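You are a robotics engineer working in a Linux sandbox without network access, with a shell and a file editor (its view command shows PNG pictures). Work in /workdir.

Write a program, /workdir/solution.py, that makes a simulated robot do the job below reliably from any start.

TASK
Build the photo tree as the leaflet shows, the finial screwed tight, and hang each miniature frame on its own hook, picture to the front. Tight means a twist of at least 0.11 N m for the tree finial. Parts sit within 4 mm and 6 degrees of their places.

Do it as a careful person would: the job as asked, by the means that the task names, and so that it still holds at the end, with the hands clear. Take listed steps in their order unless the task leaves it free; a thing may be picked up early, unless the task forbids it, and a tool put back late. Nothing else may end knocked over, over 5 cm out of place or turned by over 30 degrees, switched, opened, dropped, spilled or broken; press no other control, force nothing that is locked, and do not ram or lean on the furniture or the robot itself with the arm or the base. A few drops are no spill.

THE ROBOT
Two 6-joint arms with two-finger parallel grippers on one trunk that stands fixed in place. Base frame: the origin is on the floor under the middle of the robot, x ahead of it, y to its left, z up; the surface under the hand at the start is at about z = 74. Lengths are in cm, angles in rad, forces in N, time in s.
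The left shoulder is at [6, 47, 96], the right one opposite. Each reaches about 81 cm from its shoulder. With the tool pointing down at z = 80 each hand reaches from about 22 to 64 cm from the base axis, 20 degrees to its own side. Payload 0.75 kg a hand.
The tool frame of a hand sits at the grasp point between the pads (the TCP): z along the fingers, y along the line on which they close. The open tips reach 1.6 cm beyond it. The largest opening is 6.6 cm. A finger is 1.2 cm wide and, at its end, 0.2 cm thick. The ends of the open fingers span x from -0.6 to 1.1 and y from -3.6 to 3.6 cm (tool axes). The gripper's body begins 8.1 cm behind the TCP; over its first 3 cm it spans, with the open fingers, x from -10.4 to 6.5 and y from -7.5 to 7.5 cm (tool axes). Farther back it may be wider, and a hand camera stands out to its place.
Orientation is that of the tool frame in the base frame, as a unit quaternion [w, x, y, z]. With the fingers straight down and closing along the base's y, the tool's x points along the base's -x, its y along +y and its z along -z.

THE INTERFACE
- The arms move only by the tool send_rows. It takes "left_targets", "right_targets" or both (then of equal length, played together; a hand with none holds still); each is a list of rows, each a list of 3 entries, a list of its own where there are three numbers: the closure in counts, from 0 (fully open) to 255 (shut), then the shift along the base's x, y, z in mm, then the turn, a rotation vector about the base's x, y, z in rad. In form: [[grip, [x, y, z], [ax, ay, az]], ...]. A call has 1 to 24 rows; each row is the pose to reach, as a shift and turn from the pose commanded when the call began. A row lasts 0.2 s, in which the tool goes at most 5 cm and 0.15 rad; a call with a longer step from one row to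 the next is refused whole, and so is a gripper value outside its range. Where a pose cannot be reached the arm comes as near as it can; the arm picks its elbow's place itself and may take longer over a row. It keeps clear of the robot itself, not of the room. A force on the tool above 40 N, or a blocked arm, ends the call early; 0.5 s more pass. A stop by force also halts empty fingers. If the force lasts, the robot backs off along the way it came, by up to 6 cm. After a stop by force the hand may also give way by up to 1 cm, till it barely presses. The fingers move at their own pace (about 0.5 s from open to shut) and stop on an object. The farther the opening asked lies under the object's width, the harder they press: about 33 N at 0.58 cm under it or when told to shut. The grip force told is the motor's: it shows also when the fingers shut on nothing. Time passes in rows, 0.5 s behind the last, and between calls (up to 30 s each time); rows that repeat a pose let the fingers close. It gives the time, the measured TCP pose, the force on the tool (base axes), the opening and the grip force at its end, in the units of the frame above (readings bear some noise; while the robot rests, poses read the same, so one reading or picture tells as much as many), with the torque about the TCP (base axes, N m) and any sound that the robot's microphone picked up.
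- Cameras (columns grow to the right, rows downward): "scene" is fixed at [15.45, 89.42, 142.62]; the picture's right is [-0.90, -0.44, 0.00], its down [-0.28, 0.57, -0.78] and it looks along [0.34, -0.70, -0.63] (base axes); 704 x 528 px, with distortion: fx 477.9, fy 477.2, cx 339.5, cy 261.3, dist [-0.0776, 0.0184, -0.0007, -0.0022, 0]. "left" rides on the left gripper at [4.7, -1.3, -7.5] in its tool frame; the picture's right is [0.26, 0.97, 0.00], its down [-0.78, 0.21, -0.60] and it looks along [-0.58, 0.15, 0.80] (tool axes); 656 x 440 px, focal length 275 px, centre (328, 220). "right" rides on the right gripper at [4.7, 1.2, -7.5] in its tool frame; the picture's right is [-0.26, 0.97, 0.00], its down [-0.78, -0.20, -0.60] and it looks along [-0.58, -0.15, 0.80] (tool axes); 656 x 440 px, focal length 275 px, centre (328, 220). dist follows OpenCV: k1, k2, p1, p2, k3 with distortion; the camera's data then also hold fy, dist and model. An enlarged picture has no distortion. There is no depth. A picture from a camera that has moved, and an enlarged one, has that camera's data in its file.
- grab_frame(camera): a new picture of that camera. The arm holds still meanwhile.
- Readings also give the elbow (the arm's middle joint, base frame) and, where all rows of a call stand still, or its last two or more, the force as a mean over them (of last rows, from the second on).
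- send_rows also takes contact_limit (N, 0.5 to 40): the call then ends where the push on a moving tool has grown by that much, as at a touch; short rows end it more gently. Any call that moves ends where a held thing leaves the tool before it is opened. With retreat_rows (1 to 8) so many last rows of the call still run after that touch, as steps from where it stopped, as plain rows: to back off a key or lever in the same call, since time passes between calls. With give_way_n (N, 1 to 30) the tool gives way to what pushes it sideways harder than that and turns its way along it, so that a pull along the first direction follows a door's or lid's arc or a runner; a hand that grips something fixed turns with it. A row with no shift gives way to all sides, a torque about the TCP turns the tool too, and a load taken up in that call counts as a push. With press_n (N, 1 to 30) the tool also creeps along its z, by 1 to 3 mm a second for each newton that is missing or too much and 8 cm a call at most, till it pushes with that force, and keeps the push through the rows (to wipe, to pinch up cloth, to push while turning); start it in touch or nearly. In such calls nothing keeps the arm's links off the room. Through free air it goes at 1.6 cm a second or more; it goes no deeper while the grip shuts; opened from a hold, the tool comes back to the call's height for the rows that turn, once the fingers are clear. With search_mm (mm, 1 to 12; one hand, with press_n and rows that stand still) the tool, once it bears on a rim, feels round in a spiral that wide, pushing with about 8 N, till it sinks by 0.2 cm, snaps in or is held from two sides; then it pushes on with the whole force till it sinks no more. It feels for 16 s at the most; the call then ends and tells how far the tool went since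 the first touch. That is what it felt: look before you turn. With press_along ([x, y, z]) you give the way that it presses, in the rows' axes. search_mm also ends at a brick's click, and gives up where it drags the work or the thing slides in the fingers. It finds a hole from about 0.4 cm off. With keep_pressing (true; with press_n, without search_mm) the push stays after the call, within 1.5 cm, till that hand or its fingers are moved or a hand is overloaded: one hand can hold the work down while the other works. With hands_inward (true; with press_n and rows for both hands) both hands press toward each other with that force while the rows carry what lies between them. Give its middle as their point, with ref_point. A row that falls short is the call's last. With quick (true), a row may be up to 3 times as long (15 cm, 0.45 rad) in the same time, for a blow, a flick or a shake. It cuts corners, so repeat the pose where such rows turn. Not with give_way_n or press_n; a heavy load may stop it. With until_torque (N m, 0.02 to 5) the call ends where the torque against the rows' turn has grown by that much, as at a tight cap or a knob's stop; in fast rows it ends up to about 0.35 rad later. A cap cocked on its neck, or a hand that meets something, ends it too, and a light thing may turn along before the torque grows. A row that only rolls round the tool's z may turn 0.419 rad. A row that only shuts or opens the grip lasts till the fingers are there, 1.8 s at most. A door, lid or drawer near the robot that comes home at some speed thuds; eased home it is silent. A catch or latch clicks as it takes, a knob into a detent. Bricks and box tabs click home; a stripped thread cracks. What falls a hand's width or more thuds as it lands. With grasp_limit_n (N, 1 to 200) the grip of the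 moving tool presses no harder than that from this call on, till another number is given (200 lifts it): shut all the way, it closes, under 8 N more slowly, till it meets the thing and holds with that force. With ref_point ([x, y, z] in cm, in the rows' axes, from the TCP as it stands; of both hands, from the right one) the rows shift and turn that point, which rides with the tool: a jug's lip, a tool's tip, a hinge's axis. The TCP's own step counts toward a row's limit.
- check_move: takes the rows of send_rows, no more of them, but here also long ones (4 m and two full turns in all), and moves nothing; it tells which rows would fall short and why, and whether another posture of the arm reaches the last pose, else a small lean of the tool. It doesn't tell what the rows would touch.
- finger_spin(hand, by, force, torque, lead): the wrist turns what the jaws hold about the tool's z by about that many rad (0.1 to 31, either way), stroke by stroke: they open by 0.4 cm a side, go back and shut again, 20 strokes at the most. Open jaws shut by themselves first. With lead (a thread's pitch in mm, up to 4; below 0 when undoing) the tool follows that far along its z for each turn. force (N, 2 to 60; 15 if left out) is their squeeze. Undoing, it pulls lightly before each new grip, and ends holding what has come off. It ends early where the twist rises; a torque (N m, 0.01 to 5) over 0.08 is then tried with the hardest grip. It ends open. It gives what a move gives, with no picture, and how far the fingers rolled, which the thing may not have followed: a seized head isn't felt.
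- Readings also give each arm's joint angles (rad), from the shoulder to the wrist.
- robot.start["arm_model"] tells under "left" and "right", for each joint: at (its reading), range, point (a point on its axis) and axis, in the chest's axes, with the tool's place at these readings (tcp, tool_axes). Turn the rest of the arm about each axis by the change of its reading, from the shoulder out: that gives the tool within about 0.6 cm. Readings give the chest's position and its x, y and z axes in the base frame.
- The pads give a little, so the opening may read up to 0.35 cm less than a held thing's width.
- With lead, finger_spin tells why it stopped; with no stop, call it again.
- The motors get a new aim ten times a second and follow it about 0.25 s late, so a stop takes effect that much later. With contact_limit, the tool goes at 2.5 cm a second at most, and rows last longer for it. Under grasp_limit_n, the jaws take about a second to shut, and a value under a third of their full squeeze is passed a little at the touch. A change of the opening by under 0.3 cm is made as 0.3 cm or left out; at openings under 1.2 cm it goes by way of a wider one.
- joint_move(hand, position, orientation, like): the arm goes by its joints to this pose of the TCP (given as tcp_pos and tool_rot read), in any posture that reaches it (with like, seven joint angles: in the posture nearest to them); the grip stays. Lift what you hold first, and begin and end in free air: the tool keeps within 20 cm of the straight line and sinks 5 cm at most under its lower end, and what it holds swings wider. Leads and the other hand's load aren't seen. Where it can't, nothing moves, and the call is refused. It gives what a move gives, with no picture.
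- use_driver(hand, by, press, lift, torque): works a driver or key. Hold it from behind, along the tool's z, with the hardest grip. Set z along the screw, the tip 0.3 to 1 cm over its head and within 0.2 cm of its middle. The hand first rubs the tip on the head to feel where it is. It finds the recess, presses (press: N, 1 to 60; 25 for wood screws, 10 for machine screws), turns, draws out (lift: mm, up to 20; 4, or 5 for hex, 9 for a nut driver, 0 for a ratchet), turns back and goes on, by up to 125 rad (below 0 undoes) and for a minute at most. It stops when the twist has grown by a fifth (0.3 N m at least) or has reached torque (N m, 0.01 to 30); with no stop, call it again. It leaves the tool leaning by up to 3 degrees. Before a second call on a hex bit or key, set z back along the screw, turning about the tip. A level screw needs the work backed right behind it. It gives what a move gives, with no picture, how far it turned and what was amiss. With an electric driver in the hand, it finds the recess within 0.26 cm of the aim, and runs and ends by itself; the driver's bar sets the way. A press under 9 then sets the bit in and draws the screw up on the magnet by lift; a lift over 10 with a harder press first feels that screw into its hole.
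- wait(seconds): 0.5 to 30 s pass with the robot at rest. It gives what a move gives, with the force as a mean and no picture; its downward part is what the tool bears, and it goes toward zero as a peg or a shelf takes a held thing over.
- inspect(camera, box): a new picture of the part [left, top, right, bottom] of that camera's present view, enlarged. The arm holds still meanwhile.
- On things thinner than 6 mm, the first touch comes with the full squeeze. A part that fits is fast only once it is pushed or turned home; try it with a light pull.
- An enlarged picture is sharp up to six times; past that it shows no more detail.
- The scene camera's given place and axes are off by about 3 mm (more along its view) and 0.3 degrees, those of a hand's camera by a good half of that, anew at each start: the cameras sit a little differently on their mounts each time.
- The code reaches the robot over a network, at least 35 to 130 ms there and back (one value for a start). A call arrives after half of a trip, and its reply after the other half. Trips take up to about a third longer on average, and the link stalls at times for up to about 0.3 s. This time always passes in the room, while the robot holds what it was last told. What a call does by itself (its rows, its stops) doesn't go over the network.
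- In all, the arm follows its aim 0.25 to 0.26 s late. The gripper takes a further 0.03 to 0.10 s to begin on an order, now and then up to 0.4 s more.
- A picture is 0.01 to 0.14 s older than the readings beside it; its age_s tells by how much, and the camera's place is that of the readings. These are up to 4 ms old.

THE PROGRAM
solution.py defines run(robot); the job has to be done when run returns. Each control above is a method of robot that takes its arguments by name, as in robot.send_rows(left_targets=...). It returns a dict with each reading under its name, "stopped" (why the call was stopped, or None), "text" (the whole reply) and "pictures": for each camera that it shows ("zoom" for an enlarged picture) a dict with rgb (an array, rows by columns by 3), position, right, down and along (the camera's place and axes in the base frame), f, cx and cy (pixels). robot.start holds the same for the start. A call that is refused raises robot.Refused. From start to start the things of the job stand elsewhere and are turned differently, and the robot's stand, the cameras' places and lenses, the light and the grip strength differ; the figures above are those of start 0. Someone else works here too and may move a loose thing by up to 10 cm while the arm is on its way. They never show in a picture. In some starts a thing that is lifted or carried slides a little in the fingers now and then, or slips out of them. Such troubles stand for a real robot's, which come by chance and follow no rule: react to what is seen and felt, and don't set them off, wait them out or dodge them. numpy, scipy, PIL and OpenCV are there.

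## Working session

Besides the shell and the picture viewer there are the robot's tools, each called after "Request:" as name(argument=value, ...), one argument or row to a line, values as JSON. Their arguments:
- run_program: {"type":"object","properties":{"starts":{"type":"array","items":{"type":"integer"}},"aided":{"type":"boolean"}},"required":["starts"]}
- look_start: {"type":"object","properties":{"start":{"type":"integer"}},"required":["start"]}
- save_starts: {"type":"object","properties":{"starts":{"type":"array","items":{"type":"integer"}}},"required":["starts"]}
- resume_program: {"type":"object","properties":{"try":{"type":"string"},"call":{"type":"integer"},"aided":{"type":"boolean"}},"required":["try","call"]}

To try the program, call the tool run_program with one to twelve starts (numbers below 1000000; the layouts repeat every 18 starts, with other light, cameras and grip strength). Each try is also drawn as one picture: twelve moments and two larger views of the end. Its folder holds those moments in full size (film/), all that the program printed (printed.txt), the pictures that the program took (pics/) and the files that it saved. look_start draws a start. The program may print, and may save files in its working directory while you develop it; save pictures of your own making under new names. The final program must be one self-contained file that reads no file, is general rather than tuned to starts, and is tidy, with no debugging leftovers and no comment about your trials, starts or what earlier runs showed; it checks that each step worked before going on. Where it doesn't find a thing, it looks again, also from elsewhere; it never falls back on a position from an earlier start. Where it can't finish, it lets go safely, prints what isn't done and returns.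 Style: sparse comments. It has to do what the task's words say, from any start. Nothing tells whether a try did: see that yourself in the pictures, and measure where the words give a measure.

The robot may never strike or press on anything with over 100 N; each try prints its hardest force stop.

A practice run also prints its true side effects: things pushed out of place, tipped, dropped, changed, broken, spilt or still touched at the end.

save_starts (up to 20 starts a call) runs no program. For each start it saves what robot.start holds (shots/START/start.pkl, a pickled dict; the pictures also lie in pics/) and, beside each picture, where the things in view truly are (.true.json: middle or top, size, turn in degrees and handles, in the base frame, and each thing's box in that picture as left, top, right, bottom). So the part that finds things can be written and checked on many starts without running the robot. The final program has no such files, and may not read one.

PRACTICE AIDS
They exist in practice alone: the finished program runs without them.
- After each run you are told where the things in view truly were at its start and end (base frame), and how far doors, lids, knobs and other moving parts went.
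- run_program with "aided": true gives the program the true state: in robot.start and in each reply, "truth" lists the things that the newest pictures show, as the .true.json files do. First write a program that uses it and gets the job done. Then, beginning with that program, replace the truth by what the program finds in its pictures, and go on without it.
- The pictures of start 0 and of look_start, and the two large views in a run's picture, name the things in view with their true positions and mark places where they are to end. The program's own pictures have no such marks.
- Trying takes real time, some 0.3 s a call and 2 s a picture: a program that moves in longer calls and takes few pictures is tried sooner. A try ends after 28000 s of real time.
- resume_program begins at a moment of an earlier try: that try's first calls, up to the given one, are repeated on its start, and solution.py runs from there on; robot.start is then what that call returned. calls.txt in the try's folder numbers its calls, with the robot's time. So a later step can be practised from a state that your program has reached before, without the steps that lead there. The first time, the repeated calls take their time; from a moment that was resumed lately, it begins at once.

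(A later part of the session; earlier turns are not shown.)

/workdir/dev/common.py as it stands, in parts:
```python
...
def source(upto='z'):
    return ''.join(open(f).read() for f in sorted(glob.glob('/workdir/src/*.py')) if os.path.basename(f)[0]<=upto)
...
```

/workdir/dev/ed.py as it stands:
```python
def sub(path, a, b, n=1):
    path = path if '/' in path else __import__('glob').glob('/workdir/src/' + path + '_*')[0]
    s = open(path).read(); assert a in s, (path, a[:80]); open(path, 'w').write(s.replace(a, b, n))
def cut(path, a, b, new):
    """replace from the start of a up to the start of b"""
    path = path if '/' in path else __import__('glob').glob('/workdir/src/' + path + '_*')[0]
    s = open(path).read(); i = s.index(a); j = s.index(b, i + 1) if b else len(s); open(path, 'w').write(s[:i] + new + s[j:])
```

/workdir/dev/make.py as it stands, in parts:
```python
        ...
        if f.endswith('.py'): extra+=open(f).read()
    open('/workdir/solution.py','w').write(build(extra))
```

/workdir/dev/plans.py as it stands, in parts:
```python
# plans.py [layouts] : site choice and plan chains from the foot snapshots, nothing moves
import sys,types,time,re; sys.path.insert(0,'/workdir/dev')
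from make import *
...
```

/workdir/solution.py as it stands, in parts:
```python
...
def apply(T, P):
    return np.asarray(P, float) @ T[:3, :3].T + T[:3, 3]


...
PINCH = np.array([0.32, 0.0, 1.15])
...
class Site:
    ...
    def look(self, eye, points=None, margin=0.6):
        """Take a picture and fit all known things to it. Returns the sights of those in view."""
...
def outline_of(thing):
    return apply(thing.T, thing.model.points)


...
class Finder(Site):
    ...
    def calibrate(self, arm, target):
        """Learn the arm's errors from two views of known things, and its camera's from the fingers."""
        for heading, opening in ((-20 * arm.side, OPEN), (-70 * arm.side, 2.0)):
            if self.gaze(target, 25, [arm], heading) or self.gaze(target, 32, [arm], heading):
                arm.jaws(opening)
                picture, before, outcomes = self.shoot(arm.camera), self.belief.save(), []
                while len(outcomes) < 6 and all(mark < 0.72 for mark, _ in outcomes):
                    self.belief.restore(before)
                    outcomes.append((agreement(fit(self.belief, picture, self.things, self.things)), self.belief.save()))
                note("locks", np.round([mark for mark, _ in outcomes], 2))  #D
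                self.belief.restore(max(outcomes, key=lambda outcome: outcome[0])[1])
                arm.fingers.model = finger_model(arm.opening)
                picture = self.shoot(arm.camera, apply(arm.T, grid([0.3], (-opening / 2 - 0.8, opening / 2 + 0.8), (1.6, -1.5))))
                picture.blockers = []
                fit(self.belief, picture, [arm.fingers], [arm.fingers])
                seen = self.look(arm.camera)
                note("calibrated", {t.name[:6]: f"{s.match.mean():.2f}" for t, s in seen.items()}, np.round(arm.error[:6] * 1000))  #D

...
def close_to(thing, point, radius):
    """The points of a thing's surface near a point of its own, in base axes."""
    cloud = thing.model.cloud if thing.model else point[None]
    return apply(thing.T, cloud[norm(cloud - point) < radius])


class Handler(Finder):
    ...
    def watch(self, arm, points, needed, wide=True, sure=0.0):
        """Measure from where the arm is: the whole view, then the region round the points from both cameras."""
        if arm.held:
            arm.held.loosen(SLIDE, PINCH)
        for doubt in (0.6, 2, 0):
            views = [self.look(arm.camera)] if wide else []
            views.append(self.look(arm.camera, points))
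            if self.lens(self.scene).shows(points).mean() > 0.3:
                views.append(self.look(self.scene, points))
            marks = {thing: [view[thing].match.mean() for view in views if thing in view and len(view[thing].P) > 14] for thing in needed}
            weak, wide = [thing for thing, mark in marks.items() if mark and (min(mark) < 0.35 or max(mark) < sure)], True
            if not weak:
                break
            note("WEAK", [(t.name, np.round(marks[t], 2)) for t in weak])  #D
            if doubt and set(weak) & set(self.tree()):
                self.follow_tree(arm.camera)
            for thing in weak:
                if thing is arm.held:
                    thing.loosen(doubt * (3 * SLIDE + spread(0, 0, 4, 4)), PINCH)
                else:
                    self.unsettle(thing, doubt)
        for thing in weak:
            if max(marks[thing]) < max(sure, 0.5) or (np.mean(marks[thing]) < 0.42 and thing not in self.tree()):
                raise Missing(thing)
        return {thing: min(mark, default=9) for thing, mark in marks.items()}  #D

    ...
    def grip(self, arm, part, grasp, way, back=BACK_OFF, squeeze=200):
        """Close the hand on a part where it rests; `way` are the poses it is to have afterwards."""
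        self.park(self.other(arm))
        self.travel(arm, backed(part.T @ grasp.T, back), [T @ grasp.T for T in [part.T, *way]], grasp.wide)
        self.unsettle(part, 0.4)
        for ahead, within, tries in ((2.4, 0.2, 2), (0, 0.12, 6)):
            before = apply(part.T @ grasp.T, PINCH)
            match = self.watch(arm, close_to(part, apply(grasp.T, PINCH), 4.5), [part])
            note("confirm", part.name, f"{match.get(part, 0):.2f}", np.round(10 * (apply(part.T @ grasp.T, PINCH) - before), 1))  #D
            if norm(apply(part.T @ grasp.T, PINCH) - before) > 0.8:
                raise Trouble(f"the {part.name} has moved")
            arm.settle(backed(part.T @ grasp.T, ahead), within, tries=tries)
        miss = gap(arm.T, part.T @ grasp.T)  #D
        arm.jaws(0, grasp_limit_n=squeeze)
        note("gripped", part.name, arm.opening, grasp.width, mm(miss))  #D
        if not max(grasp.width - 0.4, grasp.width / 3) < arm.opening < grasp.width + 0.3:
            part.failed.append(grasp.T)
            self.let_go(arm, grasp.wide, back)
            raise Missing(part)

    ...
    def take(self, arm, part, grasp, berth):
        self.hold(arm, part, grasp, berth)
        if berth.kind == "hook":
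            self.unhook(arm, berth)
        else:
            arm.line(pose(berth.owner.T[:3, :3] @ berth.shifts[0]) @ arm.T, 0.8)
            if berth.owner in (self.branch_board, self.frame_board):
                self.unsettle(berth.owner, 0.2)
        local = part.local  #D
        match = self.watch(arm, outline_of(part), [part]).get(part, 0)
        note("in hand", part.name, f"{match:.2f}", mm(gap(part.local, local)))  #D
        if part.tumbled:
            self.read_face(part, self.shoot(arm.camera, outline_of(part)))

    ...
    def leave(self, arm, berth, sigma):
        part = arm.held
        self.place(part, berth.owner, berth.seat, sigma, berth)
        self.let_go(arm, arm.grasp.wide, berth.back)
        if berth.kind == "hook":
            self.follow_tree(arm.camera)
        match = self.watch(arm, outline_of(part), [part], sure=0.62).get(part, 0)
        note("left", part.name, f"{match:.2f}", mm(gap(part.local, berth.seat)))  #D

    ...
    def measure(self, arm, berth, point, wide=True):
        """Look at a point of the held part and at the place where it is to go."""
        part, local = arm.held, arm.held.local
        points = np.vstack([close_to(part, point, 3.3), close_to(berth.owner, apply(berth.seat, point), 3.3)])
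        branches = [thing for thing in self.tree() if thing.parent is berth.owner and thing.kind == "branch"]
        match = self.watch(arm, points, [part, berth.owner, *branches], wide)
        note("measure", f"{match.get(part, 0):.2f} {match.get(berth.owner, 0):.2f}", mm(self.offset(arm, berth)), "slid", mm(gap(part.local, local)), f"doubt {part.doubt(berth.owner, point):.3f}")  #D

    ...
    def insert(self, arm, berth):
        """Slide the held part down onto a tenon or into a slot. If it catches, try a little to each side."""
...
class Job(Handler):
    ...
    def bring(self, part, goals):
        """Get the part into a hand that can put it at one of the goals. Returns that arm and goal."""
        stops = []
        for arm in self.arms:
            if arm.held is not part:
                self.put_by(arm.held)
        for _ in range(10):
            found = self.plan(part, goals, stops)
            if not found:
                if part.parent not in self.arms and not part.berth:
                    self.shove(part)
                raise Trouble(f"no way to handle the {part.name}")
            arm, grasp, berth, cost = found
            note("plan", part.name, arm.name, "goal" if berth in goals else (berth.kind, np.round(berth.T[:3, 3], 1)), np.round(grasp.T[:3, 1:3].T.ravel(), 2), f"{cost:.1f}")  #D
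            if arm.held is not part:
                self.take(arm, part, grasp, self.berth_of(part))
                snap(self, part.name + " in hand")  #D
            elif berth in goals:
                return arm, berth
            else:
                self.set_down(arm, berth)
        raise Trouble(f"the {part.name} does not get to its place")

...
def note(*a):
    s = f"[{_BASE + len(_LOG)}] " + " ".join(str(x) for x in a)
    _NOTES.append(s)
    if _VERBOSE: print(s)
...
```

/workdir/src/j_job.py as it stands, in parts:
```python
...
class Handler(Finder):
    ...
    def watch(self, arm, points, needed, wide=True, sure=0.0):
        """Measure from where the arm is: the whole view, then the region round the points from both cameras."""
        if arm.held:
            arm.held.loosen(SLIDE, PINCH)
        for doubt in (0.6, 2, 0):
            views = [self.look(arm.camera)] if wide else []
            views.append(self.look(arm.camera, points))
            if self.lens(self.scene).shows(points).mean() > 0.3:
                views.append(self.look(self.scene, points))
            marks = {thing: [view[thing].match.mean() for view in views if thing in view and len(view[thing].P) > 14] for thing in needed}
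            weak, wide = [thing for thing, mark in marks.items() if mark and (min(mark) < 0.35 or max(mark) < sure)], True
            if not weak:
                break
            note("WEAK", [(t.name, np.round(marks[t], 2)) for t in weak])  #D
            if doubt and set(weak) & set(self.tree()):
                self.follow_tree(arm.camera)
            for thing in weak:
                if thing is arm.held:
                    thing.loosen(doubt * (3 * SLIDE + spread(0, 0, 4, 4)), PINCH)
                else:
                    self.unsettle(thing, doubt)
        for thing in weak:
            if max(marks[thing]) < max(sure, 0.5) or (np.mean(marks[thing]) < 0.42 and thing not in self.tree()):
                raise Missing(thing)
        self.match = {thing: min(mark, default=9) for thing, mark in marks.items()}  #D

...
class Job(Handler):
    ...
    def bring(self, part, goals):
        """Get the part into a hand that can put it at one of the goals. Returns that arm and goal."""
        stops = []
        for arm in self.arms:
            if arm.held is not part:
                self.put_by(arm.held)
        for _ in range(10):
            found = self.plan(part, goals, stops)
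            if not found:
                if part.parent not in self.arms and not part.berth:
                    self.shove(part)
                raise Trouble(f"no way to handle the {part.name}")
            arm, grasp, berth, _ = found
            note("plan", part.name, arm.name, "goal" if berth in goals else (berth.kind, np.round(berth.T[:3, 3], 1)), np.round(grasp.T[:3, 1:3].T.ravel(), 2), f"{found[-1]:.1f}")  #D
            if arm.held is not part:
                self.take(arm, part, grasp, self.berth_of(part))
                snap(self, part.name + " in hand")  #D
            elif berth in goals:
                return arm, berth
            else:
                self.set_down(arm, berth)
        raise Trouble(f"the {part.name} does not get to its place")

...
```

```bash
cd /workdir && cat > /tmp/e6.py <<'E'
import sys; sys.path.insert(0,'/workdir/dev')
from ed import *
sub('j','''        return {thing: min(mark, default=9) for thing, mark in marks.items()}  #D''','''        self.match = {thing: min(mark, default=9) for thing, mark in marks.items()}  #D''')
sub('j','''            match = self.watch(arm, close_to(part, apply(grasp.T, PINCH), 4.5), [part])
            note("confirm", part.name, f"{match.get(part, 0):.2f}"''','''            self.watch(arm, close_to(part, apply(grasp.T, PINCH), 4.5), [part])
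            note("confirm", part.name, f"{self.match.get(part, 0):.2f}"''')
sub('j','''        match = self.watch(arm, outline_of(part), [part]).get(part, 0)
        note("in hand", part.name, f"{match:.2f}"''','''        self.watch(arm, outline_of(part), [part])
        note("in hand", part.name, f"{self.match.get(part, 0):.2f}"''')
sub('j','''        match = self.watch(arm, outline_of(part), [part], sure=0.62).get(part, 0)
        note("left", part.name, f"{match:.2f}"''','''        self.watch(arm, outline_of(part), [part], sure=0.62)
        note("left", part.name, f"{self.match.get(part, 0):.2f}"''')
sub('j','''        part, local = arm.held, arm.held.local
''','''        part = arm.held
        local = part.local  #D
''')
sub('j','''        match = self.watch(arm, points, [part, berth.owner, *branches], wide)
        note("measure", f"{match.get(part, 0):.2f} {match.get(berth.owner, 0):.2f}"''','''        self.watch(arm, points, [part, berth.owner, *branches], wide)
        note("measure", f"{self.match.get(part, 0):.2f} {self.match.get(berth.owner, 0):.2f}"''')
sub('j','arm, grasp, berth, cost = found','arm, grasp, berth, _ = found')
sub('j','''f"{cost:.1f}")  #D
            if arm.held is not part''','''f"{found[-1]:.1f}")  #D
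            if arm.held is not part''')
sub('i','''                seen = self.look(arm.camera)
                note("calibrated", {t.name[:6]: f"{s.match.mean():.2f}" for t, s in seen.items()}, np.round''','''                self.look(arm.camera)
                note("calibrated", np.round''')
E
python3 /tmp/e6.py; cat > dev/final.py <<'E'
import sys,ast,re; sys.path.insert(0,'/workdir/dev')
from common import source
text=''.join(l for l in source().splitlines(True) if not l.rstrip().endswith('#D')).rstrip()+'\n'
text=re.sub(r'\n{4,}','\n\n\n',text)
tree=ast.parse(text)
open(sys.argv[1] if len(sys.argv)>1 else '/workdir/solution.py','w').write(text)
# unused names
for f in ast.walk(tree):
    if isinstance(f,ast.FunctionDef):
        st={n.id for n in ast.walk(f) if isinstance(n,ast.Name) and isinstance(n.ctx,ast.Store)}|{a.arg for a in f.args.args}
        ld={n.id for n in ast.walk(f) if isinstance(n,ast.Name) and isinstance(n.ctx,ast.Load)}
        if st-ld-{'_','self'}: print('unused local',f.name,st-ld-{'_','self'})
words=re.findall(r'\w+',text)
for n in ast.walk(tree):
    names=[n.name] if isinstance(n,(ast.FunctionDef,ast.ClassDef)) else [n.id] if isinstance(n,ast.Name) and isinstance(n.ctx,ast.Store) else [n.attr] if isinstance(n,ast.Attribute) and isinstance(n.ctx,ast.Store) else [n.asname or n.name] if isinstance(n,ast.alias) else []
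    for k in names:
        if words.count(k)<2: print('used once',k)
stores={n.attr for n in ast.walk(tree) if isinstance(n,ast.Attribute) and isinstance(n.ctx,ast.Store)}
loads={n.attr for n in ast.walk(tree) if isinstance(n,ast.Attribute) and isinstance(n.ctx,ast.Load)}
print('attrs never read',stores-loads)
import builtins
defined=set(dir(builtins))|{n.id for n in ast.walk(tree) if isinstance(n,ast.Name) and isinstance(n.ctx,ast.Store)}|{n.name for n in ast.walk(tree) if isinstance(n,(ast.FunctionDef,ast.ClassDef,ast.ExceptHandler))}|{n.arg for n in ast.walk(tree) if isinstance(n,ast.arg)}|{n.asname or n.name for n in ast.walk(tree) if isinstance(n,ast.alias)}
print('undefined',{n.id for n in ast.walk(tree) if isinstance(n,ast.Name)}-defined)
print(len(text.splitlines()),'lines, longest',max(map(len,text.splitlines())))
E
python3 dev/final.py /tmp/final.py; grep -n "print(\|open(" /tmp/final.py; sed -n 172,320p src/f_arm.py
```

```text
unused local foot_grasps {'part'}
used once run
attrs never read set()
undefined set()
2537 lines, longest 145
2516:        print("Not done:", ", ".join(name for name in ORDER if name not in self.done) or "the tree does not stand square")

    def moved(self, reply, aim, command):
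        before = self.q
        self.read(reply)
        self.shaken(norm((self.q - before) * LEVER))
        sag = self.play(self.q)[0]
        self.command, self.slack = command, aim + sag - self.q
        self.dropped |= "left the tool" in (reply["stopped"] or "")
        if reply["stopped"] or "out of reach" in reply["text"] or abs(self.slack).max() > 0.4:
            note("ASTRAY", self.slack, self.q, reply["stopped"] or reply["text"][-300:])  #D
            self.command, self.slack, self.astray = self.q, sag, True
            raise Stopped(reply["stopped"] or f"the {self.name} arm fell short")

    def send(self, aims, **how):
        """One call through these joint aims."""
        bias, origin = self.command - self.aim(), self.chain(self.command)[0]
        steps = [gap(self.chain(a + bias)[0], origin) for a in aims]
        rows = [[int(self.count), (10 * d[:3]).tolist(), d[3:].tolist()] for d in steps]
        self.moved(self.robot.send_rows(**{self.name + "_targets": rows}, **how), aims[-1], aims[-1] + bias)

    def swing(self, q):
        """A move by the joints. It leaves the commanded pose known."""
        aim = q - self.play(q)[0]
        T = self.chain(aim)[0]
        turned = np.roll(Rotation.from_matrix(T[:3, :3]).as_quat(), 1)
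        reply = self.robot.joint_move(hand=self.name, position=T[:3, 3].tolist(), orientation=turned.tolist(),
                                      like=np.insert(aim, 2, 0).tolist())
        self.astray = False
        self.moved(reply, aim, aim)

    def drive(self, path, pace=3.0, touching=False, **how):
        """Follow these postures, leading each joint by its play."""
        aims, q, slack, way, leg = [], self.q, self.slack, np.zeros(6), np.zeros(6)
        for goal in path:
            sag, band = self.play(goal)
            step = np.where(abs(goal - q) * LEVER > 0.012, goal - q, 0)
            now = np.sign(step)
            leg = np.where(now * way < 0, 0, leg) + abs(step)
            way = np.where(now != 0, now, way)
            slack = np.where(now != 0, now * np.maximum(0.85 * band, now * slack), slack)
            if not aims:
                aims.append(q - self.play(q)[0] + slack)
            q = q + step
            aims.append(q - sag + slack)
        aims += [aims[-1]] * 3
        while aims:
            rows, last = [], self.aim()
            while aims and len(rows) < 24:
                n, over = 1, np.inf
                while over > 1:
                    step = (aims[0] - last) / n
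                    d = gap(self.chain(last + step)[0], self.chain(last)[0])
                    over = max(norm(d[:3]) / pace, norm(d[3:]) / min(0.05 * pace, 0.12), abs(step).max() / 0.15)
                    n = int(n * over) + 1 if over > 1 else n
                last = last + step
                rows.append(last)
                aims = aims[n == 1:]
            self.send(rows, **how)
        if not touching:
            pulled = (way != 0) & (way * (q - self.q) < leg - 0.0007)
            self.slack = np.where(pulled, way * self.play(self.q)[1], self.slack)

    def line(self, T, pace=1.5, **how):
        """Move the tool straight to this pose."""
        start, d = self.T, gap(T, self.T)
        n = int(max(norm(d[:3]) / pace, norm(d[3:]) / 0.1)) + 1
        path = np.array([self.posture(nudged(start, d * i / n)) for i in range(1, n + 1)])
        if abs(np.diff(np.vstack([self.q, path]), axis=0)).max() > 0.7:
            raise Trouble(f"the {self.name} wrist would have to flip")
        self.drive(path, max(pace, 1.0) * 1.3, **how)

    def settle(self, T, within=0.1, point=PINCH, tries=6, give=(1, 1, 1), **how):
        """Bring the tool to this pose. `point` is the place on it that matters; `give` widens `within` per axis."""
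        weight = 1 / np.r_[within * np.array(give), np.full(3, 0.008 + 0.05 * within)]
        for k in range(tries):
            miss = gap(T @ pose(point), self.T @ pose(point)) * weight
            if norm(miss) < 1 + 0.12 * k:
                return True
            # Turning the shoulder or the elbow back is coarse, so the other joints make up small errors.
            _, points, axes = self.frames
            J = np.vstack([cross(axes, apply(self.T, point) - points).T, axes.T]) * weight[:, None]
            way = np.sign(self.slack) * (0, 1, 1, 0, 0, 0)
            fine = lsq_linear(J, miss, (np.where(way > 0, 0, -1), np.where(way < 0, 0, 1)), "bvls")
            if norm(fine.fun) < 0.7 and norm(fine.x * LEVER) < 0.8:
                self.drive([self.q + fine.x], **how)
            else:
                self.line(T, **how)
        return False

    def urge(self, d, point):
        """Push a point of the tool aside by the light joints alone, so that the arm keeps pressing down."""
        _, points, axes = self.true_chain(self.q)
        J = np.vstack([cross(axes, apply(self.T, point) - points).T * np.c_[1, 1, 0.3].T, 5 * axes.T]) * (1, 0, 0, 1, 1, 1)
        self.send([self.aim() + np.linalg.pinv(J)[:, :3] @ d] * 2)

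    def roll(self, angle, advance=0.0):
        """Turn the last joint, a positive angle screwing in, while the tool advances along its axis."""
        n = int(abs(angle) / 0.14) + 1
        d = self.posture(self.T @ shift(z=advance)) - self.q - self.side * angle * np.eye(6)[5]
        aims = [self.aim() + d * min(i / n, 1) for i in range(1, n + 2)]
        for i in range(0, len(aims), 24):
            self.send(aims[i:i + 24])

    def twist(self):
        """The torque, in N m, with which the hand screws in."""
        return -self.T[:3, 2] @ self.reply[self.name + "_ft_torque"]

    def slack_off(self):
        """Stop pushing: no joint is left aiming beyond its play."""
        band = self.play(self.q)[1]
        self.send([self.aim() - self.slack + np.clip(self.slack, -0.5 * band, 0.5 * band)])

    def jaws(self, opening, **how):
        self.count, self.dropped = round(np.interp(opening, *COUNTS)), False
        for _ in range(2):
            with contextlib.suppress(Stopped):
                return self.send([self.aim()] * 2, **how)

    def parked(self):
        """The posture in which the arm waits. With a part in hand it stays where it is."""
        return self.q if self.held else self.rest

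    def holds(self):
        return bool(self.held) and self.opening > max(0.8 * self.grasp.width - 0.45, 0.1) and not self.dropped

    def distrust(self, amount):
        """Add doubt to the joint offsets. The tool's place reads better than its turn: the shoulder makes up for the forearm."""
        root = amount * np.diag([0.012, 0.018, 0.016, 0.07, 0.032, 0.045])
        root[0, 3] = -0.32 * root[3, 3]
        self.belief.cov[self.at, self.at][:6, :6] += root @ root.T

    def shaken(self, travel):
        keep = np.exp(-travel / 15)
        wobble = slice(self.at.stop - 6, self.at.stop)
        self.error[15:] *= keep
        self.belief.fade(wobble, keep, np.hypot(self.WOBBLE * np.sqrt(1 - keep ** 2), self.NOISE * min(travel * 5, 1)))
        self.frames = None


def camera_pose(shot):
    return pose(shot["position"], Rotation.from_matrix(np.array([shot["right"], shot["down"], shot["along"]]).T).as_matrix())
```

```bash
cd /workdir; ls src dev; python3 dev/final.py; wc -l solution.py
```

```text
dev:
all_truth.py
b_models_old.py
calib_an.py
calls.py
colours.py
colours2.py
common.py
data.py
e1.py
e2.py
e3.py
e4.py
ed.py
fake.py
final.py
kin0.py
leaf.py
lib0.py
lock.py
make.py
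maps.py
mont.py
palm_view.py
parts0.py
plans.py
pnp.py
replay.py
servo_an.py
shape.py
show.py
sites.py
stat_insert.py
t_search.py
t_survey.py
vis0.py
vis_check.py
viz.py
why.py
world4.pkl
x_collect.py
x_drop.py
x_flip.py
x_leaf.py
x_palm.py
x_plate.py
x_servo.py
x_settle.py
x_spin.py
x_spin2.py
x_survey.py
x_truth.py
x_upto_plate.py
x_upto_short.py
z_debug.py

src:
a_geom.py
b_models.py
c_parts.py
d_state.py
e_vision.py
e_wide.py
f_arm.py
g_site.py
h_plan.py
i_find.py
j_job.py
unused local foot_grasps {'part'}
used once run
attrs never read set()
undefined set()
2537 lines, longest 145
2537 solution.py
```

```bash
cd /workdir; grep -n "def foot_grasps" -A25 src/*.py | head -50; grep -n "foot_grasps" src/*.py
```

```text
src/h_plan.py:126:def foot_grasps(part):
src/h_plan.py-127-    sides = [(c, 0.9, 0) for c in around(Z, X, 90)] + [(c, 1.2, 6) for c in around(Z, unit(X + Y), 90)]
src/h_plan.py-128-    return [Grasp(Z * 2.85, c, -Z, p, width, cost + abs(p) / 30, firm=not cost) for c, width, cost in sides for p in range(-40, 61, 10)]
src/h_plan.py-129-
src/h_plan.py-130-
src/h_plan.py-131-def grasps_of(part):
src/h_plan.py-132-    """The grasps for a part as it lies, raised a little where the fingertips would reach under it.
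src/h_plan.py-133-
src/h_plan.py-134-    Those cost more that have failed, or from which the hand's camera sees the part edge on."""
src/h_plan.py-135-    kinds = {"trunk": trunk_grasps, "branch": branch_grasps, "finial": finial_grasps, "frame": frame_grasps,
src/h_plan.py-136-             "plate": plate_grasps, "foot": foot_grasps}
src/h_plan.py-137-    grasps, up = kinds[part.kind](part), part.T[2, :3]
src/h_plan.py-138-    floor = (part.model.points @ up).min() + 0.14
src/h_plan.py-139-    for grasp in grasps:
src/h_plan.py-140-        lack = floor - (apply(grasp.T, finger_model(round(grasp.wide, 1)).points) @ up).min()
src/h_plan.py-141-        if 0 < lack < 0.65:
src/h_plan.py-142-            grasp.T, grasp.cost = pose(up * lack) @ grasp.T, grasp.cost + 4 * lack
src/h_plan.py-143-        eye = apply(grasp.T, HAND_EYE)
src/h_plan.py-144-        aside = {"finial": norm(eye[:2]), "frame": abs(eye[1]), "plate": abs(eye[1])}.get(part.kind, np.inf)
src/h_plan.py-145-        grasp.cost += 6 * (aside < 3) + 3 * sum(abs(T - grasp.T).max() < 0.3 for T in part.failed)
src/h_plan.py-146-    return grasps
src/h_plan.py-147-
src/h_plan.py-148-
src/h_plan.py-149-class Planner:
src/h_plan.py-150-    """Finds the grasps and resting places by which a part gets from where it is to one of its goals."""
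src/h_plan.py-151-
src/h_plan.py:126:def foot_grasps(part):
src/h_plan.py:136:             "plate": plate_grasps, "foot": foot_grasps}
```

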